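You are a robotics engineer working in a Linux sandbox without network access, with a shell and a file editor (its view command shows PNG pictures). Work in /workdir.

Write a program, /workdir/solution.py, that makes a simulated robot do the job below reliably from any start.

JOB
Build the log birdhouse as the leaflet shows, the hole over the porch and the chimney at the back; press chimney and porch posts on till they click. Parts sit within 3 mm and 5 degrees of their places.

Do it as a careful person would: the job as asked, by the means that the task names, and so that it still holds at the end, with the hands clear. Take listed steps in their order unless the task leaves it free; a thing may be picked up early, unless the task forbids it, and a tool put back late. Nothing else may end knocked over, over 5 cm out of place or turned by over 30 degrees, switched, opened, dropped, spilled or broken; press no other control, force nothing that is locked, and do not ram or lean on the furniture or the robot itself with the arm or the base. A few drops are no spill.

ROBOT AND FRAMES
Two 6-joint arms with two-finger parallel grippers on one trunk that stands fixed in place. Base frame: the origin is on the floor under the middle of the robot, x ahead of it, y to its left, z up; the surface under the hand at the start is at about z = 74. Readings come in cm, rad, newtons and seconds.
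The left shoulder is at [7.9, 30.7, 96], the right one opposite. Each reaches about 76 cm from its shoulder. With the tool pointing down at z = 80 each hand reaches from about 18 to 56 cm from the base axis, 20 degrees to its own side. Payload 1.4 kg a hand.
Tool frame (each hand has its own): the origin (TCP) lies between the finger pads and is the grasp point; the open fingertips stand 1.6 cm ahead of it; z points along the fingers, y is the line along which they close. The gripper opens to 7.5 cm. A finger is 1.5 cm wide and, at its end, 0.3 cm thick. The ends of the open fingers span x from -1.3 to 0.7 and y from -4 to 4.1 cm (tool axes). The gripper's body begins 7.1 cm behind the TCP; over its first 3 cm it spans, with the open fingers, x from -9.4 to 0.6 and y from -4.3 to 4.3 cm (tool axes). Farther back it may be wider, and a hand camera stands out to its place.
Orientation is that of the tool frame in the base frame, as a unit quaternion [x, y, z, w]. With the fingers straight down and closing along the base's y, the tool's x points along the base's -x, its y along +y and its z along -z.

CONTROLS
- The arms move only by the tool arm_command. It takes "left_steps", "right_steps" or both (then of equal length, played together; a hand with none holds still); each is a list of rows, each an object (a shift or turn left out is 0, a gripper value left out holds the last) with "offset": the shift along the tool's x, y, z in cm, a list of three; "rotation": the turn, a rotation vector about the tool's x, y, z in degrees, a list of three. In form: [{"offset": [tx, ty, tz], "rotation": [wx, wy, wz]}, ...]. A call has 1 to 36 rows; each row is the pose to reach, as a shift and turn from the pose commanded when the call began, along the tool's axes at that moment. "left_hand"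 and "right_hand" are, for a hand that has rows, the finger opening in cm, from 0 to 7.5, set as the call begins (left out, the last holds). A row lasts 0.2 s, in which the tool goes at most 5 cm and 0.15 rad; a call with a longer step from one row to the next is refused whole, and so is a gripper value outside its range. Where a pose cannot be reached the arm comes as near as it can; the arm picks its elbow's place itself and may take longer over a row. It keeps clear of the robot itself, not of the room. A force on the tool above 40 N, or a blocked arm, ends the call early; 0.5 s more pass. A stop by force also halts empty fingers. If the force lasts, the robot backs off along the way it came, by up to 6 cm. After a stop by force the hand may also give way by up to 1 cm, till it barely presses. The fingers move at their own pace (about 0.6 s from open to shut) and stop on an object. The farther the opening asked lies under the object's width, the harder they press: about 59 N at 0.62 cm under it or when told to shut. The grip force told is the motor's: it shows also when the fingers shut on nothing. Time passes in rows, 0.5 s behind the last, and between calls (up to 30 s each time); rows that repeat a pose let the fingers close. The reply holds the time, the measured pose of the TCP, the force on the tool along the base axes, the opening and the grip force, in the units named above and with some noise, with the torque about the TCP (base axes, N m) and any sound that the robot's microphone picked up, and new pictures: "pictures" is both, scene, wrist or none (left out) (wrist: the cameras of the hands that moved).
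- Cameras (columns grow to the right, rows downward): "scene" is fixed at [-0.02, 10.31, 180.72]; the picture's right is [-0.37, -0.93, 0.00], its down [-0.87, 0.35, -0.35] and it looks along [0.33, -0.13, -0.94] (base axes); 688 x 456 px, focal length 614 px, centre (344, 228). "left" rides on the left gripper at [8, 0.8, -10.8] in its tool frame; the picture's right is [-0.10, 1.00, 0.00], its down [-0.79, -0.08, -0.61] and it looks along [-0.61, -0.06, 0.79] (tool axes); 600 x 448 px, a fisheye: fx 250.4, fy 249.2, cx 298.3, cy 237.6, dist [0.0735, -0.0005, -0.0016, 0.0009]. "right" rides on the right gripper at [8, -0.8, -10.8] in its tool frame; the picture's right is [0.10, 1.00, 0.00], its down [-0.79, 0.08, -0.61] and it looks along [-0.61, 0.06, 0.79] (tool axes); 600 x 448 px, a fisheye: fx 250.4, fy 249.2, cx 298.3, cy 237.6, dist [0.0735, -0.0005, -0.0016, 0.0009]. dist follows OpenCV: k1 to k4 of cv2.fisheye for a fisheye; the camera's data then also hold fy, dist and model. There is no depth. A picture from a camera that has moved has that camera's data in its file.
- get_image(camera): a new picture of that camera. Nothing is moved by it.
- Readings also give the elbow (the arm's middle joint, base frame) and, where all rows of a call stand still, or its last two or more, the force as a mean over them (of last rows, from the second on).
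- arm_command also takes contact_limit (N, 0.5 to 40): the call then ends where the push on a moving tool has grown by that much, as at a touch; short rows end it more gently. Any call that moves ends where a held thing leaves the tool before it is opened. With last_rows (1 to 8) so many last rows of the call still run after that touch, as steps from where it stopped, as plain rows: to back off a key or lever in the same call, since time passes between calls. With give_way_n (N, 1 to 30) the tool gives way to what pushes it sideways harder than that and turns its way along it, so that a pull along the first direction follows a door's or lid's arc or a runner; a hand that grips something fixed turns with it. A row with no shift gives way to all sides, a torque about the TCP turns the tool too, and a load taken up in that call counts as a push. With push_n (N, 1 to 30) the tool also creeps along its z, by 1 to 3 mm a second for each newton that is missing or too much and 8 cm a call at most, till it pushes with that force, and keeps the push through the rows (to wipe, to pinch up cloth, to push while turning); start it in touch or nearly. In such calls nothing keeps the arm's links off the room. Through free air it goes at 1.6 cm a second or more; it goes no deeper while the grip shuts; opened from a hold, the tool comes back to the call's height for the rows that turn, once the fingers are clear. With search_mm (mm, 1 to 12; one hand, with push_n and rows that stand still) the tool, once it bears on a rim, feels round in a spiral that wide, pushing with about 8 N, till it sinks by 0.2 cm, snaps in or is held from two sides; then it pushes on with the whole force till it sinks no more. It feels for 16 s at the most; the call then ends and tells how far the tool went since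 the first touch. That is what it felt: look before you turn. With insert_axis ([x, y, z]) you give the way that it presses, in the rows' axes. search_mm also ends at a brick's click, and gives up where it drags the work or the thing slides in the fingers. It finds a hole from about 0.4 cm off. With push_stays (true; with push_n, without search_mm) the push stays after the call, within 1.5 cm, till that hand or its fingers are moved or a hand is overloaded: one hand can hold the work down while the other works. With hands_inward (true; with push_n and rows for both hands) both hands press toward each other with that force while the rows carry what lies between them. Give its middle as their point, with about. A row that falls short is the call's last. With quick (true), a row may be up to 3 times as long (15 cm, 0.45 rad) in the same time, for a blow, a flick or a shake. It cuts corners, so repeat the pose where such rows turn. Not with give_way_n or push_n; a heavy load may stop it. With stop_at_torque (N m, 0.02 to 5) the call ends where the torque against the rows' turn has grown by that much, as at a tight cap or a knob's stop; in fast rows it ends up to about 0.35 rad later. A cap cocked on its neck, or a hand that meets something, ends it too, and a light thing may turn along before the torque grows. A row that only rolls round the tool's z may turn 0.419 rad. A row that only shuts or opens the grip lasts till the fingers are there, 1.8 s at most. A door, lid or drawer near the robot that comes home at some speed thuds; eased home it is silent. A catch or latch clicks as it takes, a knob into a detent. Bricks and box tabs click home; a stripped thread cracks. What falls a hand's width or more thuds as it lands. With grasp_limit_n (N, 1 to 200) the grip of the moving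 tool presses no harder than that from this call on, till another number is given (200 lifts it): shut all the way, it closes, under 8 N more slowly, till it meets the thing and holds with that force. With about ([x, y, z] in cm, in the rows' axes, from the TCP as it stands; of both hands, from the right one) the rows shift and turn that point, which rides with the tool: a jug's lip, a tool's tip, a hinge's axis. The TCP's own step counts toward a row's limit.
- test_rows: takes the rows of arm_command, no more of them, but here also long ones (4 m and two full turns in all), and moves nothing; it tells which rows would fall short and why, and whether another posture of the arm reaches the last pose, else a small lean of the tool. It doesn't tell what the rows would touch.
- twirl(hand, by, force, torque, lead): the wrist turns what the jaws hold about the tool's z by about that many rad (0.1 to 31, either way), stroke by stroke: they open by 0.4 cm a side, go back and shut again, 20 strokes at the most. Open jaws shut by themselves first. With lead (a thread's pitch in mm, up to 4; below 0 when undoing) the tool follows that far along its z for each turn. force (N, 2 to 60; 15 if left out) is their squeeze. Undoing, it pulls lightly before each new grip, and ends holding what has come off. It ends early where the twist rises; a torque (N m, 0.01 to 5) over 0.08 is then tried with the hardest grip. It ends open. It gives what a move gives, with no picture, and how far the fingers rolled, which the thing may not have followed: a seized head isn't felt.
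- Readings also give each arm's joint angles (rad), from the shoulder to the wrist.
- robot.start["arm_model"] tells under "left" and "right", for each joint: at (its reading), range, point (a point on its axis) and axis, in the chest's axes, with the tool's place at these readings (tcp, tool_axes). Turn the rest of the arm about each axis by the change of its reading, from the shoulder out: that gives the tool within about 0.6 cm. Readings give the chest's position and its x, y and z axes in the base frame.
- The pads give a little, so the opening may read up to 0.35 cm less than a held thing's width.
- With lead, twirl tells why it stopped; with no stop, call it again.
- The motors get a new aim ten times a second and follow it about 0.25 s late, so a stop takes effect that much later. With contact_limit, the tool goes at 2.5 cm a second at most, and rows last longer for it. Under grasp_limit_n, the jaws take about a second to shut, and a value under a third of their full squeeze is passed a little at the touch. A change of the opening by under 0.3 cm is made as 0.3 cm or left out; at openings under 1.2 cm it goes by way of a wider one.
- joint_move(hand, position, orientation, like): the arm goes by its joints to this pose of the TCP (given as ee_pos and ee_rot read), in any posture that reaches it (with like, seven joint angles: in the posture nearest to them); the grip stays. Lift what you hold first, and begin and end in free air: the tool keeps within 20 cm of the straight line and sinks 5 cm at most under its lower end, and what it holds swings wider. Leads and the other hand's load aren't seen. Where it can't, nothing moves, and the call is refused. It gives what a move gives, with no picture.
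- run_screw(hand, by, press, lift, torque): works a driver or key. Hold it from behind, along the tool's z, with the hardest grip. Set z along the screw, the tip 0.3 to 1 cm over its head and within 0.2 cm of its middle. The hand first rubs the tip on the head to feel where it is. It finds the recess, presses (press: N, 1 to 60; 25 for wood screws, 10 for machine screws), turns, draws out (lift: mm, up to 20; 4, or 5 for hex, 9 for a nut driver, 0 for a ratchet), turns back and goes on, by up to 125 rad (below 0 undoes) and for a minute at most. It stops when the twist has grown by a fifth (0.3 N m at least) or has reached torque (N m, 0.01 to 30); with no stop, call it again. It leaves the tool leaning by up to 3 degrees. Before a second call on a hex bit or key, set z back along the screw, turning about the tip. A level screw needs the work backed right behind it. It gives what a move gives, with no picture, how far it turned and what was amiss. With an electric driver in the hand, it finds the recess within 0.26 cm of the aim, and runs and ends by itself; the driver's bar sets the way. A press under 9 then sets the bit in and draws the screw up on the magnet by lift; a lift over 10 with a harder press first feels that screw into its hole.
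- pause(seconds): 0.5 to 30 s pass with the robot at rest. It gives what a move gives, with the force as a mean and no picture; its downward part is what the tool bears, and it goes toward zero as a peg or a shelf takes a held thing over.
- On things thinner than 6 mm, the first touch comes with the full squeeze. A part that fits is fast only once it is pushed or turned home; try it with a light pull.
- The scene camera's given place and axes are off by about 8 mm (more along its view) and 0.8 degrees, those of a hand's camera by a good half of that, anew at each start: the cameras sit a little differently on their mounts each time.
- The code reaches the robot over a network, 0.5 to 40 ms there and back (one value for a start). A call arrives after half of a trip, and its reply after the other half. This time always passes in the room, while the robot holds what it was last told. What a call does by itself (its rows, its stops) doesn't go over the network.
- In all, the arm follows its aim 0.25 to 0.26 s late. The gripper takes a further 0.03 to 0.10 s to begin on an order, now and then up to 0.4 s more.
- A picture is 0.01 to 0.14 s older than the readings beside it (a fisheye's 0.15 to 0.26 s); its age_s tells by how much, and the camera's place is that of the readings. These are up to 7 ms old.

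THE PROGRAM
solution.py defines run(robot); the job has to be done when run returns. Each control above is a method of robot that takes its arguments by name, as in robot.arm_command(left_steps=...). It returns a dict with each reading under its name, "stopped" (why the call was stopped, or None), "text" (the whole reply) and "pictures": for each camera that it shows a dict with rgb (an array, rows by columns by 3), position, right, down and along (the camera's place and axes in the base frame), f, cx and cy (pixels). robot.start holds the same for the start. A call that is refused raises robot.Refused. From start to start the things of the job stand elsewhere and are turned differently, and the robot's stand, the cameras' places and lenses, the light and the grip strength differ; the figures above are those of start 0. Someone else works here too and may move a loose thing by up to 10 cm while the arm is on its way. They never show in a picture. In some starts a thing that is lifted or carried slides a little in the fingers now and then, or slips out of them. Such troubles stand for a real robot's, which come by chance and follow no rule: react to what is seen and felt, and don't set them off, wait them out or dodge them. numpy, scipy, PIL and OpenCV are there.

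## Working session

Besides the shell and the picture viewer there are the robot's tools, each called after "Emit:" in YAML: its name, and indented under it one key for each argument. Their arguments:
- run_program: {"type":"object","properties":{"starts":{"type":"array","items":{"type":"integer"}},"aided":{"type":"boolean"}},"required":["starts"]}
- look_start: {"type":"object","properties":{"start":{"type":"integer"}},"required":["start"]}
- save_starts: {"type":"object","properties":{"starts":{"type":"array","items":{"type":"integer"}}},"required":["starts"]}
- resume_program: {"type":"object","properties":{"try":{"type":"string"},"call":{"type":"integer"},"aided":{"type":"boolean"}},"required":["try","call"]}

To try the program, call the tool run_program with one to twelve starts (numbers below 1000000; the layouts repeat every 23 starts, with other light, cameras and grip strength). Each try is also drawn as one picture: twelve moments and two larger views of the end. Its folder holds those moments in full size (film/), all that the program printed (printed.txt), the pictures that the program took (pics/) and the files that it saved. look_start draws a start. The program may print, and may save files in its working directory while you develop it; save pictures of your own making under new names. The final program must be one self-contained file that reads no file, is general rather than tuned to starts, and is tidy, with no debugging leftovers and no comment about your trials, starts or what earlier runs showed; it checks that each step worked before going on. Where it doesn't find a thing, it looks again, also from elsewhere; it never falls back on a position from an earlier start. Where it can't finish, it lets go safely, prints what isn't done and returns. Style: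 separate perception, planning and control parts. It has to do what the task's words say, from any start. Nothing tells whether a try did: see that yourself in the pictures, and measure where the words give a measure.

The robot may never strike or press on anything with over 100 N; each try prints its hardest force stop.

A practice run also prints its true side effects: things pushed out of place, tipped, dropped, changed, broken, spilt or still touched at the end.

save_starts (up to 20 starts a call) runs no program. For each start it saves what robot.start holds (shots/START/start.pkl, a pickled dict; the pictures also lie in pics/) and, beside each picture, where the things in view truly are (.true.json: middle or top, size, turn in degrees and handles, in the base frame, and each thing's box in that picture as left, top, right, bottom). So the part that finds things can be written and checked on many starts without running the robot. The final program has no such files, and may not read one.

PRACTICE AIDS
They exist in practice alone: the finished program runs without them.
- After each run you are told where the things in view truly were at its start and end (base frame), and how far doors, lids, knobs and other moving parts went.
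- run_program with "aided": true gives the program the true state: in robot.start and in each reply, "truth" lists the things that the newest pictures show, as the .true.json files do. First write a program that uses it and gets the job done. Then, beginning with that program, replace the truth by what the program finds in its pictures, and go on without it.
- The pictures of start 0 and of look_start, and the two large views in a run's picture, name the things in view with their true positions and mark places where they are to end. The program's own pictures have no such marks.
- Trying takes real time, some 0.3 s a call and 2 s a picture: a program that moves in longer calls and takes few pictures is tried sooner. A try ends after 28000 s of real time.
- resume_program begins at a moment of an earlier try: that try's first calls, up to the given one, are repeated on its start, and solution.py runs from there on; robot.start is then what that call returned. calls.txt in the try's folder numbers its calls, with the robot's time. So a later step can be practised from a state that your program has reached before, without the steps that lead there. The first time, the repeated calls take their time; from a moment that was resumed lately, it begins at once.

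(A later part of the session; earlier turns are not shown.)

```bash
cd /workdir && cat src/10_geometry.py src/20_kit.py src/30_robot.py
```

```text
"""Builds the log birdhouse with two arms and their wrist cameras.

Lengths are in cm, angles in rad, poses are 4x4 matrices in the base frame.
The parts, in order: geometry, the kit's and the robot's models, perception,
planning, control, and the job itself.
"""
import contextlib
import functools
import itertools
from collections import Counter

import cv2
import numpy as np
from scipy.sparse.csgraph import dijkstra
from scipy.spatial import ConvexHull
from scipy.spatial.transform import Rotation

DEG = np.pi / 180
X, Y, Z = 0, 1, 2


class Trouble(Exception):
    """A step did not work out; the message tells what was seen or felt."""


class Changed(Trouble):
    """Things are otherwise than planned for, but known."""


class Lost(Trouble):
    """A part is no longer where it was."""

    def __init__(self, message, place):
        super().__init__(message)
        self.place = place


class HouseMoved(Trouble):
    """The house has to be found again."""


# =============================================================================
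# Geometry
# =============================================================================

def turn(axis, angle):
    """Rotation matrices about a coordinate axis."""
    angle = np.asarray(angle, float)
    i, j = (axis + 1) % 3, (axis + 2) % 3
    R = np.zeros(angle.shape + (3, 3))
    R[..., axis, axis] = 1
    R[..., i, i] = R[..., j, j] = np.cos(angle)
    R[..., j, i] = np.sin(angle)
    R[..., i, j] = -np.sin(angle)
    return R


def pose(R=np.eye(3), p=(0, 0, 0)):
    R, p = np.asarray(R, float), np.asarray(p, float)
    M = np.zeros(np.broadcast_shapes(R.shape[:-2], p.shape[:-1]) + (4, 4))
    M[..., :3, :3], M[..., :3, 3], M[..., 3, 3] = R, p, 1
    return M


def shift(x=0.0, y=0.0, z=0.0):
    return pose(p=(x, y, z))


def raised(M, height):
    return pose(p=np.multiply.outer(height, (0, 0, 1))) @ M


def spin(axis, angle):
    return pose(turn(axis, angle))


def inverse(M):
    R = np.swapaxes(M[..., :3, :3], -1, -2)
    return pose(R, -(R @ M[..., :3, 3:])[..., 0])


def apply(M, points):
    """Points moved by a pose, or by each pose of a stack."""
    points = np.asarray(points, float)
    moved = points @ np.swapaxes(M[..., :3, :3], -1, -2)
    return moved + (M[..., :3, 3] if points.ndim == 1 else M[..., None, :3, 3])


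def from_twist(d):
    return pose(Rotation.from_rotvec(d[..., 3:]).as_matrix(), d[..., :3])


def to_twist(M):
    return np.concatenate([M[..., :3, 3], Rotation.from_matrix(M[..., :3, :3]).as_rotvec()], -1)


def adjoint(M):
    """Carries a small twist from the frame M into M's parent frame."""
    R = M[:3, :3]
    return np.block([[R, np.cross(M[:3, 3], R.T).T], [np.zeros((3, 3)), R]])


def gap(A, B):
    """Distance and angle between two poses."""
    d = to_twist(inverse(A) @ B)
    return norm(d[..., :3]), norm(d[..., 3:])


def heading(M):
    """How far a nearly level pose is turned about the vertical."""
    return np.arctan2(M[..., Y, X] - M[..., X, Y], M[..., X, X] + M[..., Y, Y])


def between(A, B, shares):
    """Poses on the straight way from A to B."""
    return A @ from_twist(np.outer(shares, to_twist(inverse(A) @ B)))


def norm(v):
    return np.linalg.norm(v, axis=-1)


def unit(v):
    return v / (norm(v)[..., None] + 1e-12)


def prism(profile, axis, low, high):
    return np.vstack([np.insert(np.array(profile, float), axis, v, axis=1) for v in (low, high)])


def block(x0, x1, y0, y1, z0, z1):
    return prism([(x0, y0), (x1, y0), (x1, y1), (x0, y1)], Z, z0, z1)


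def turned(profile, centre=(0, 0), sides=12):
    """Corners of a round piece; the profile lists (radius, height)."""
    angles = (np.arange(sides) + 0.5) * 2 * np.pi / sides
    ring = np.c_[np.cos(angles), np.sin(angles)] / np.cos(np.pi / sides)
    return np.vstack([np.insert(r * ring + centre, Z, z, axis=1) for r, z in profile])


class Shape:
    """A solid made of convex pieces, with points sampled along its edges.

    Rims are the round edges of holes, as (centre, normal, radius); creases are
    inner edges, as (end, end, normal, normal). Clarity tells from a point and its
    direction how well an edge shows in pictures, from 0 to 1. A point's tangent
    is as long as the stretch of edge that it stands for.
    """

    def __init__(self, pieces, rims=(), creases=(), step=0.3, clarity=lambda point, along: 1.0):
        self.pieces = [np.array(p, float) for p in pieces]
        faces = [self._faces(p) for p in self.pieces]
        most = max(map(len, faces))
        self.faces = np.array([np.vstack([f] + [f[:1]] * (most - len(f))) for f in faces])
        self.boxes = np.array([(p.min(0), p.max(0)) for p in self.pieces])
        self.low, self.high = self.boxes[:, 0].min(0), self.boxes[:, 1].max(0)
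        self.middle = (self.low + self.high) / 2
        self.corners = np.vstack(self.pieces)
        self.radius = norm(self.corners - self.middle).max()
        rows = [row for k, f in enumerate(faces) for row in self._edge_samples(k, f, step)]
        rows += [row for rim in rims for row in self._rim_samples(*rim)]
        for first, last, a, b in np.array(creases, float):
            points, tangent = self._line_samples(first, last, step)
            rows += [(point, tangent, a, b) for point in points]
        clarities = np.array([clarity(row[0], unit(row[1])) for row in rows])
        self.points, self.tangents, self.left, self.right = np.swapaxes(np.array(rows)[clarities > 0], 0, 1)
        self.clarity = clarities[clarities > 0]
        bend = (self.left * self.right).sum(1)
        self.sharp = (bend > 0.9999) | (bend < np.cos(55 * DEG))

    @staticmethod
    def _faces(corners):
        faces = []
        for face in ConvexHull(corners).equations:
            if all(np.abs(face - other).max() > 1e-3 for other in faces):
                faces.append(face)
        return np.array(faces)

    @staticmethod
    def _line_samples(first, last, step):
        count = int(norm(last - first) / step + 0.5)
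        tangent = (last - first) / max(count, 1)
        return first + np.outer(np.arange(count) + 0.5, tangent), tangent

    def _edge_samples(self, k, faces, step):
        corners, others = self.pieces[k], np.delete(self.faces, k, axis=0)
        touching = np.abs(corners @ faces[:, :3].T + faces[:, 3]) < 1e-3
        for i, j in itertools.combinations(range(len(faces)), 2):
            ends = corners[touching[:, i] & touching[:, j]]
            if len(ends) < 2:
                continue
            a, b = faces[i, :3], faces[j, :3]
            along = ends @ np.cross(a, b)
            points, tangent = self._line_samples(ends[along.argmin()], ends[along.argmax()], step)
            for u, v in ((a, b), (b, a)):
                beyond = points + 0.02 * unit(v - u * (u @ v)) - 0.004 * u
                outside = (others[..., :3] @ beyond.T + others[..., 3:]).max(1) > 0
                points = points[outside.all(0)]
            for point in points:
                yield point, tangent, a, b

    @staticmethod
    def _rim_samples(centre, normal, radius):
        normal = np.array(normal, float)
        a = unit(np.cross(normal, (0.3, 0.5, 0.7)))
        step = 2 * np.pi / max(14, int(20 * radius))
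        for angle in np.arange(step / 2, 2 * np.pi, step):
            out = a * np.cos(angle) + np.cross(normal, a) * np.sin(angle)
            yield centre + radius * out, radius * step * np.cross(normal, out), normal, normal

    def distance(self, points, limit):
        """Lower bound of the distance to points given in the shape's frame, up to a limit for each."""
        result = np.zeros(len(points)) + limit
        close = np.flatnonzero(np.maximum(self.low - points, points - self.high).max(1) < result)
        for faces, (low, high) in zip(self.faces, self.boxes) if len(close) else ():
            beyond = np.maximum(low - points[close], points[close] - high)
            inside = beyond.max(1) < result[close]
            near, to_box = close[inside], norm(np.maximum(beyond[inside], 0))
            to_faces = (points[near] @ faces[:, :3].T + faces[:, 3]).max(1)
            result[near] = np.minimum(result[near], np.where(to_box > 0, np.maximum(to_faces, to_box), to_faces))
        return result

    def hides(self, eye, points, grow, short):
        """Which points the shape hides from the eye, all in the shape's frame."""
        length = norm(points - eye)
        rays = unit(points - eye) + 1e-9
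        a, b = (self.low - grow - eye) / rays, (self.high + grow - eye) / rays
        enter, leave = np.minimum(a, b).max(1), np.maximum(a, b).min(1)
        near = np.flatnonzero((enter < leave) & (enter < length) & (leave > 0))
        hidden = np.zeros(len(points), bool)
        if len(near):
            slope = self.faces[..., :3] @ rays[near].T
            reach = (grow - self.faces[..., :3] @ eye - self.faces[..., 3])[..., None] / slope
            enter = np.where(slope < 0, reach, 0).max(1)
            leave = np.where(slope > 0, reach, np.inf).min(1)
            hidden[near] = (enter < np.minimum(leave, length[near] - short)).any(0)
        return hidden


# =============================================================================
# The kit: the parts' shapes, and their places as the leaflet shows them
# =============================================================================

TABLE = 74.0
PLATE = 1.6                     # thickness of the floor
HOUSE_Y = 2.4                   # middle of the walls on the floor; the porch is toward -y
DOWEL_X, DOWEL_Y, DOWEL_TOP = 5.5, 4.2, 10.8
NOTCH = 1.1
RIDGE, CHIMNEY_Y = 9.74, 3.88    # on the roof: top of the ridge beam, and the place of its peg
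PORCH_PEGS = [(side * 5.04, -7.78) for side in (1, -1)]
WARM, GREEN, BRIGHT, SOLID = range(4)
HALF_TURN = spin(Z, np.pi)


def log_pieces(axis, half_length, hole, lowest=-1.0):
    """A notched log along an axis; a sill is one cut off at its middle."""
    def cut(profile):
        return [(u, max(v, lowest)) for u, v in profile]
    body = cut([(s * u, t * v) for s in (1, -1) for t in (1, -1) for u, v in ((1, 0.65), (0.57, 1))])
    waist = cut([(s, t * 0.5) for s in (1, -1) for t in (1, -1)])
    pieces = [prism(body, axis, NOTCH - hole, hole - NOTCH)]
    for end in (1, -1):
        pieces += [prism(waist, axis, end * (hole - NOTCH), end * (hole + NOTCH)),
                   prism(body, axis, end * (hole + NOTCH), end * half_length)]
    return pieces


def log_shape(half_length, hole):
    notches = list(itertools.product((hole, -hole), (1, -1)))
    rims = [((x, 0, up * 0.5), (0, 0, up), 0.38) for x, up in notches]
    creases = [((x + side * NOTCH, -1, up * 0.5), (x + side * NOTCH, 1, up * 0.5), (0, 0, up), (-side, 0, 0))
               for x, up in notches for side in (1, -1)]
    return Shape(log_pieces(X, half_length, hole), rims, creases)


def floor_shape():
    pieces = [block(-8.47, 8.47, -9.57, 9.57, 0.04, PLATE - 0.09)]
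    for x in (DOWEL_X, -DOWEL_X):
        pieces += [p + (x, HOUSE_Y, PLATE) for p in log_pieces(Y, 6.5, DOWEL_Y, lowest=-0.14)]
        pieces += [turned([(0.3, PLATE + 0.4), (0.3, 10.48), (0.18, DOWEL_TOP - 0.08)], (x, HOUSE_Y + y))
                   for y in (DOWEL_Y, -DOWEL_Y)]
    pieces += [turned([(0.32, PLATE - 0.2), (0.32, PLATE + 0.72), (0.24, PLATE + 0.88)], peg) for peg in PORCH_PEGS]
    return Shape(pieces)


def gable_shape(entrance):
    rims = [((0, side * 0.8, 2.8), (0, side, 0), 1.39) for side in (1, -1) if entrance]
    return Shape([prism([(-7.8, 0), (7.8, 0), (7.8, 0.8), (0, 7.33), (-7.8, 0.8)], Y, -0.8, 0.8)], rims)


def roof_shape():
    """Two shingled slabs, the ridge beam with the chimney's peg, and the keel below it."""
    sine, cosine, pieces = np.sin(40 * DEG), np.cos(40 * DEG), []
    for side in (1, -1):
        eave, up, out = np.array([(side * 9.234, 0), (-side * cosine, sine), (side * sine, cosine)])
        profiles = [[eave, eave + 0.55 * out, (0, 7.75), (0, 7.75 + 0.55 / cosine)]]
        for foot in (eave + 0.55 * out + (0.1 + 2.806 * row) * up for row in range(4)):
            head = foot + 2.806 * up
            profiles.append([foot - 0.05 * out, foot + 0.24 * out, head + 0.01 * out, head - 0.05 * out])
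        pieces += [prism(profile, Y, -7.61, 7.61) for profile in profiles]
    keel = [(side * y, z) for side in (1, -1) for y, z in ((3.27, 7.75), (3.27, 6.3), (2.78, 5.4))]
    pieces += [block(-0.885, 0.885, -7.68, 7.68, 7.8, RIDGE), prism(keel, X, -0.4, 0.4),
               turned([(0.32, RIDGE - 0.1), (0.32, 10.85), (0.22, 11.0)], (0, CHIMNEY_Y))]

    def clarity(point, along):
        if abs(along[Y]) < 0.9 or point[Z] < 1.2:
            return 1.0
        return 0.3 if point[Z] > 7.5 else 0.0

    return Shape(pieces, clarity=clarity)


def chimney_shape():
    pieces = [block(-1.105, 1.105, -1.105, 1.105, 0, 3.28), block(-1.24, 1.24, -1.24, 1.24, 3.28, 3.69)]
    return Shape(pieces, [((0, 0, 0), (0, 0, -1), 0.41)], step=0.15)


def post_shape():
    knob = [(0.75 * np.sin(angle), 4.23 - 0.62 * np.cos(angle)) for angle in np.array([35, 70, 110, 145, 168]) * DEG]
    pieces = [turned([(0.8, 0), (0.8, 3.35), (0.37, 3.68)], sides=16), turned(knob, sides=16)]
    return Shape(pieces, [((0, 0, 0), (0, 0, -1), 0.4)], step=0.15)


class Kind:
    """One sort of part.

    Rests are groups of poses on the table that look alike from afar; the kit is laid out in the first.
    """

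    def __init__(self, name, count, shape, colour, rests, symmetries=(np.eye(4),), outline=None):
        self.name, self.count, self.shape, self.colour, self.rests = name, count, shape, colour, rests
        self.symmetries = np.array(symmetries)
        self.hull = Shape([shape.corners if outline is None else outline], step=0.6)


def quarter_turns(rest, count=4):
    return [spin(Z, k * 2 * np.pi / count) @ rest for k in range(count)]


def lying(shape, height, tilt=0.0):
    """A small upright part laid on its side, its z along the table's x."""
    return shift(z=height) @ spin(Y, np.pi / 2 - tilt) @ pose(p=-shape.middle)


LONG_SHAPE, SHORT_SHAPE, FLOOR_SHAPE = log_shape(7.8, DOWEL_X), log_shape(6.5, DOWEL_Y), floor_shape()
CHIMNEY_SHAPE, POST_SHAPE = chimney_shape(), post_shape()
LOG_RESTS = [[shift(z=1)]]
LOG_FLIPS = [np.eye(4)] + [spin(axis, np.pi) for axis in (X, Y, Z)]
FLOOR = Kind("floor", 1, FLOOR_SHAPE, WARM, [quarter_turns(pose())], outline=FLOOR_SHAPE.pieces[0])
LONG_PLAIN = Kind("long plain log", 6, LONG_SHAPE, WARM, LOG_RESTS, LOG_FLIPS)
LONG_GREEN = Kind("long green log", 2, LONG_SHAPE, GREEN, LOG_RESTS, LOG_FLIPS)
SHORT_PLAIN = Kind("short plain log", 4, SHORT_SHAPE, WARM, LOG_RESTS, LOG_FLIPS)
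SHORT_GREEN = Kind("short green log", 2, SHORT_SHAPE, GREEN, LOG_RESTS, LOG_FLIPS)
FRONT_GABLE = Kind("gable with a hole", 1, gable_shape(True), WARM, [[pose()]], quarter_turns(pose(), 2))
BACK_GABLE = Kind("plain gable", 1, gable_shape(False), WARM, [[pose()]], quarter_turns(pose(), 2))
ROOF = Kind("roof", 1, roof_shape(), WARM, [[pose(), spin(Z, np.pi / 2)]])
CHIMNEY = Kind("chimney", 1, CHIMNEY_SHAPE, WARM, [quarter_turns(lying(CHIMNEY_SHAPE, 1.18, 2.4 * DEG)), [pose()]],
               quarter_turns(pose()))
POST = Kind("porch post", 2, POST_SHAPE, BRIGHT, [quarter_turns(lying(POST_SHAPE, 0.8), 2), [pose()]],
            quarter_turns(pose(), 12))
LOGS, GABLES = [LONG_PLAIN, LONG_GREEN, SHORT_PLAIN, SHORT_GREEN], [FRONT_GABLE, BACK_GABLE]
PARTS = LOGS + GABLES + [ROOF, CHIMNEY, POST]


class Seat:
    """A part's place in the floor's frame, and how far above it the part first meets the house.

    The bearer is the seat of the part whose peg it goes on, if that is not the floor.
    """

    def __init__(self, kind, where, entry, clicks=False, bearer=None):
        self.kind, self.pose, self.entry, self.clicks, self.bearer = kind, where, entry, clicks, bearer

    def on(self, floor_pose):
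        return Thing(self.kind, floor_pose @ self.pose)


def course(kind, height):
    """The seats of two logs that lie opposite each other."""
    if kind.shape is LONG_SHAPE:
        places = [shift(0, HOUSE_Y + side * DOWEL_Y, height) for side in (1, -1)]
    else:
        places = [shift(side * DOWEL_X, HOUSE_Y, height) @ spin(Z, np.pi / 2) for side in (1, -1)]
    return [Seat(kind, place, DOWEL_TOP + 0.5 - height) for place in places]


WALL_TOP = PLATE + 8
ROOF_SEAT = Seat(ROOF, shift(0, HOUSE_Y, WALL_TOP - 0.42), 2.35)
LEAFLET = [course(kind, PLATE + 1 + layer) for layer, kind in enumerate(
    (LONG_PLAIN, SHORT_PLAIN, LONG_PLAIN, SHORT_GREEN, LONG_GREEN, SHORT_PLAIN, LONG_PLAIN))]
LEAFLET += [[Seat(kind, shift(0, HOUSE_Y + y, WALL_TOP), DOWEL_TOP - WALL_TOP)
             for kind, y in ((BACK_GABLE, DOWEL_Y), (FRONT_GABLE, -DOWEL_Y))],
            [ROOF_SEAT],
            [Seat(CHIMNEY, ROOF_SEAT.pose @ shift(0, CHIMNEY_Y, RIDGE), 1.26, clicks=True, bearer=ROOF_SEAT)],
            [Seat(POST, shift(x, y, PLATE), 0.9, clicks=True) for x, y in PORCH_PEGS]]
SEATS = list(itertools.chain(*LEAFLET))


class Thing:
    """A part and where it is."""

    def __init__(self, kind, where):
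        self.kind, self.shape, self.pose = kind, kind.shape, where

    @property
    def middle(self):
        return apply(self.pose, self.shape.middle)

    def at(self, where):
        return Thing(self.kind, where)


# =============================================================================
# The robot: kinematics, its errors, and the hand's outline
# =============================================================================

SIDES = ("left", "right")
POINTING_DOWN = np.diag([-1.0, 1.0, -1.0])
WIDEST = 7.5


def aim(place, yaw=0.0, pitch=0.0, lean=0.0):
    """Tool pose, angles in degrees. The camera looks toward yaw; pitch lowers it."""
    return pose(turn(Z, yaw * DEG) @ turn(X, lean * DEG) @ turn(Y, -pitch * DEG) @ POINTING_DOWN, place)


def read_pose(reply, side):
    return pose(Rotation.from_quat(reply[side + "_ee_rot"]).as_matrix(), reply[side + "_ee_pos"])


class ArmModel:
    """Closed-form kinematics of one arm, and how its true pose differs from the readings.

    Joints: swing, shoulder, elbow, wrist lean, side lean, roll. The errors are
    joint offsets, the camera's mount, the base's place and tilt, and the
    joints' sag per N m; calibration fills them in.
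    """

    OFFSETS, MOUNT, BASE, TILT, SAG = slice(0, 6), slice(6, 12), slice(12, 15), slice(15, 17), slice(17, 21)
    EXPECTED = np.r_[np.zeros(15), 0.0, -0.7, 0.0, 0.04, 0.58, 0.65] * DEG
    SPREAD = np.r_[[2 * DEG] * 6, 0.25, 0.25, 0.5, [0.4 * DEG] * 3, [0.5] * 3, [0.8 * DEG] * 2,
                   np.array([0.1, 0.1, 0.5, 0.5]) * DEG]
    MASSES = np.array([1.0, 1.0, 0.6, 0.7])
    SOFTNESS = np.array([0.15] * 3 + [3.1] * 3) * DEG       # how far each motor gives way, per N m

    def __init__(self, start, side):
        data, joints = start["arm_model"][side], [0, 1, 3, 4, 5, 6]
        chest = np.array(start["chest position"], float)
        points, axes = np.array(data["point"])[joints] + chest, np.array(data["axis"])[joints]
        tool = pose(Rotation.from_matrix(np.array(data["tool_axes"]).T).as_matrix(), data["tcp"] + chest)
        wrist = points[4] + axes[4] * ((points[5] - points[4]) @ axes[4])
        self.side, self.outward = side, 1 if side == "left" else -1
        self.base = np.r_[points[0, :2], points[1, 2]]
        self.links = np.r_[norm(points[1, :2] - points[0, :2]), norm(np.diff([*points[1:4], wrist], axis=0))]
        self.wrist = apply(inverse(tool), wrist)
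        angles = self.solve(tool)[0]
        sense = np.sign((self.chain(angles)[2] * axes).sum(1))
        travel = np.array(data["range"])[joints] - np.array(data["at"])[joints, None]
        self.lowest, self.highest = np.sort(angles[:, None] + sense[:, None] * travel, axis=1).T
        self.errors = self.EXPECTED.copy()
        self.given_mount = inverse(read_pose(start, side)) @ camera_pose(start["pictures"][side])

    def solve(self, tools):
        """Joint angles of tool poses, and how many cm the arm could still stretch."""
        offset, upper, fore, last = self.links
        R = tools[..., :3, :3]
        wrist = tools[..., :3, 3] + R @ self.wrist - self.base
        swing = np.arctan2(wrist[..., 1], wrist[..., 0])
        local = turn(Z, -swing) @ R @ POINTING_DOWN
        side = np.arcsin(np.clip(-local[..., 1, 2], -1, 1))
        lean = np.arctan2(-local[..., 0, 2], local[..., 2, 2])
        roll = np.arctan2(local[..., 1, 0], local[..., 1, 1])
        out, up = norm(wrist[..., :2]) - offset - last * np.sin(lean), wrist[..., 2] + last * np.cos(lean)
        span = np.hypot(out, up)
        bend = np.arccos(np.clip((span ** 2 - upper ** 2 - fore ** 2) / (2 * upper * fore), -1, 1))
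        rise = np.arctan2(up, out) + np.arctan2(fore * np.sin(bend), upper + fore * np.cos(bend))
        return np.stack([swing, rise, bend, lean - rise + bend, side, roll], -1), upper + fore - span

    def chain(self, angles):
        """Tool poses, and a point on and the direction of each joint's axis."""
        swing, rise, bend, tip, side, roll = np.moveaxis(np.asarray(angles, float), -1, 0)
        plane, lean = turn(Z, swing), tip + rise - bend
        points = [self.base + 0 * plane[..., X]]
        for length, slope in zip(self.links, (0 * rise, rise, rise - bend, lean - np.pi / 2)):
            step = np.cos(slope)[..., None] * plane[..., X] + np.sin(slope)[..., None] * plane[..., Z]
            points.append(points[-1] + length * step)
        leaned = plane @ turn(Y, -lean)
        R = leaned @ turn(X, side) @ turn(Z, roll) @ POINTING_DOWN
        axes = [plane[..., Z], -plane[..., Y], plane[..., Y], -plane[..., Y], leaned[..., X], -R[..., Z]]
        return pose(R, points[-1] - R @ self.wrist), np.stack(points + points[-1:], -2), np.stack(axes, -2)

    def _deflection(self, angles, errors):
        tools, points, axes = self.chain(angles)
        centres = np.stack([points[..., 1:3, :].mean(-2), points[..., 2:4, :].mean(-2), points[..., 4, :],
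                            apply(tools, np.array([self.wrist[0], 0, -10.0]))], -2)
        levers = centres[..., None, :, :] - points[..., 1:5, None, :]
        torques = (np.cross(levers, (0, 0, -0.0981)) * axes[..., 1:5, None, :]).sum(-1)
        deflection = np.zeros_like(angles) + errors[self.OFFSETS]
        deflection[..., 1:5] += (torques * np.triu(np.tile(self.MASSES, (4, 1)))).sum(-1) * errors[self.SAG]
        return deflection

    def _stand(self, errors):
        tilt = from_twist(np.r_[errors[self.BASE], errors[self.TILT], 0])
        return pose(p=self.base) @ tilt @ pose(p=-self.base)

    def true_pose(self, read, errors=None):
        errors = self.errors if errors is None else errors
        angles = self.solve(read)[0]
        return self._stand(errors) @ self.chain(angles + self._deflection(angles, errors))[0]

    def angles_for(self, tools):
        """Joint angles to command for true tool poses, and the room left to their limits in rad."""
        true, stretch = self.solve(inverse(self._stand(self.errors)) @ tools)
        angles = true - self._deflection(true - self.errors[self.OFFSETS], self.errors)
        room = np.minimum(angles - self.lowest, self.highest - angles).min(-1)
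        return angles, np.minimum(room, (stretch - 0.3) / 8)

    def pressing(self, angles, point, direction, forces):
        """Joint angles to command so that the soft arm keeps its posture and presses on a point."""
        _, points, axes = self.chain(angles)
        torques = (np.cross(point - points, direction) * axes).sum(1) / 100
        return angles + np.outer(forces, torques * (self.SOFTNESS + np.r_[0, self.errors[self.SAG], 0]))

    def mount_error(self, errors=None):
        return from_twist((self.errors if errors is None else errors)[self.MOUNT])

    def mount(self):
        return self.given_mount @ self.mount_error()


def camera_pose(picture):
    axes = np.array([picture["right"], picture["down"], picture["along"]]).T
    return pose(Rotation.from_matrix(axes).as_matrix(), picture["position"])


# Finger outlines as (x, distance outward from the pad, z) in the tool frame.
FINGER_BACK = np.array([(0.57, 0.24, 1.6), (0.585, 0.755, -1.31), (0.61, 2.27, -5.0), (0.62, 2.35, -7.1)])
FINGER_SLANT = np.array([(-0.37, 0.0, 1.6), (-2.32, 0.035, -0.6), (-6.38, 0.35, -5.0), (-8.3, 0.5, -7.1)])
FINGER_END = np.array([(0.57, 0.0, 1.41), (0.57, 0.24, 1.41)])
PALM = block(-9.4, 0.7, -4.4, 4.4, -10.1, -6.3)


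def finger_section(z):
    """Near x, far x and thickness of a finger at a depth z."""
    def along(outline, column):
        return np.interp(-z, -outline[:, Z], outline[:, column])
    return along(FINGER_BACK, X), along(FINGER_SLANT, X), along(FINGER_BACK, Y)


def on_fingers(points, opening):
    """Points of one finger, put on both."""
    points = np.array(points, float) + (0, opening / 2, 0)
    return points, points * (1, -1, 1)


def hand_pieces(opening):
    """Convex pieces of the hand as its own camera sees it."""
    pieces = [PALM, turned([(3.4, -18), (3.4, -10)], (-4.4, 0))]
    for depths in zip(FINGER_BACK[:-1, Z], FINGER_BACK[1:, Z]):
        sections = [(z, *finger_section(z)) for z in depths]
        corners = [(x, out, z) for z, near, far, thick in sections for x in (near, far) for out in (0, thick)]
        pieces += on_fingers(corners, opening)
    return pieces


def finger_edges(opening):
    """Sample points and directions of the finger edges that stand out against the room."""
    lines = [(*FINGER_BACK[0:2], 8), (*FINGER_BACK[1:3], 12), (*FINGER_SLANT[0:2], 6), (*FINGER_END, 2),
             (FINGER_SLANT[1], FINGER_SLANT[1:3].mean(0), 7)]
    points = np.vstack([a + np.outer((np.arange(n) + 0.7) / (n + 0.4), b - a) for a, b, n in lines])
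    tangents = np.vstack([np.tile((b - a) / (2 * n), (n, 1)) for a, b, n in lines])
    return np.vstack(on_fingers(points, opening)), np.vstack(on_fingers(tangents, 0))


def hand_balls(opening, camera):
    """Balls (x, y, z, radius) that fill the hand; camera is its pose in the tool frame."""
    balls, z = [], 1.48
    while z > -6.5:
        near, far, thick = finger_section(z)
        radius, step = thick / 2, max(0.4, 0.6 * thick)
        for x in np.linspace(near - radius, far + radius, int((near - far) / step) + 1):
            balls += [(*centre, radius) for centre in on_fingers((x, radius, z), opening)]
        z -= step
    balls += [(x, y, -7.6, 1.0) for x in np.linspace(-8.5, -0.3, 8) for y in np.linspace(-3.5, 3.5, 7)]
    balls += [(-9.1, y, -6.6, 0.5) for y in np.linspace(-4.1, 4.1, 9)]
    balls += [(x, y, -6.9, 0.5) for x in (-7.6, -2.5, 0.3) for y in (-4.1, 4.1)]
    balls += [(x, y, -9.6, 1.8) for x in np.linspace(-7.8, -1.0, 4) for y in (-2.7, 0, 2.7)]
    balls += [(-4.4, 0, z, radius) for z, radius in ((-12.5, 4.0), (-15, 4.2), (-17.5, 4.5))]
    balls += [(x, camera[Y, 3], -11.5, 1.1) for x in (1.5, 3, 4.5, 6)]
    balls += [(*apply(camera, np.array([0, 0, depth])), 1.9) for depth in (-0.8, -2.2)]
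    return np.array(balls)
```

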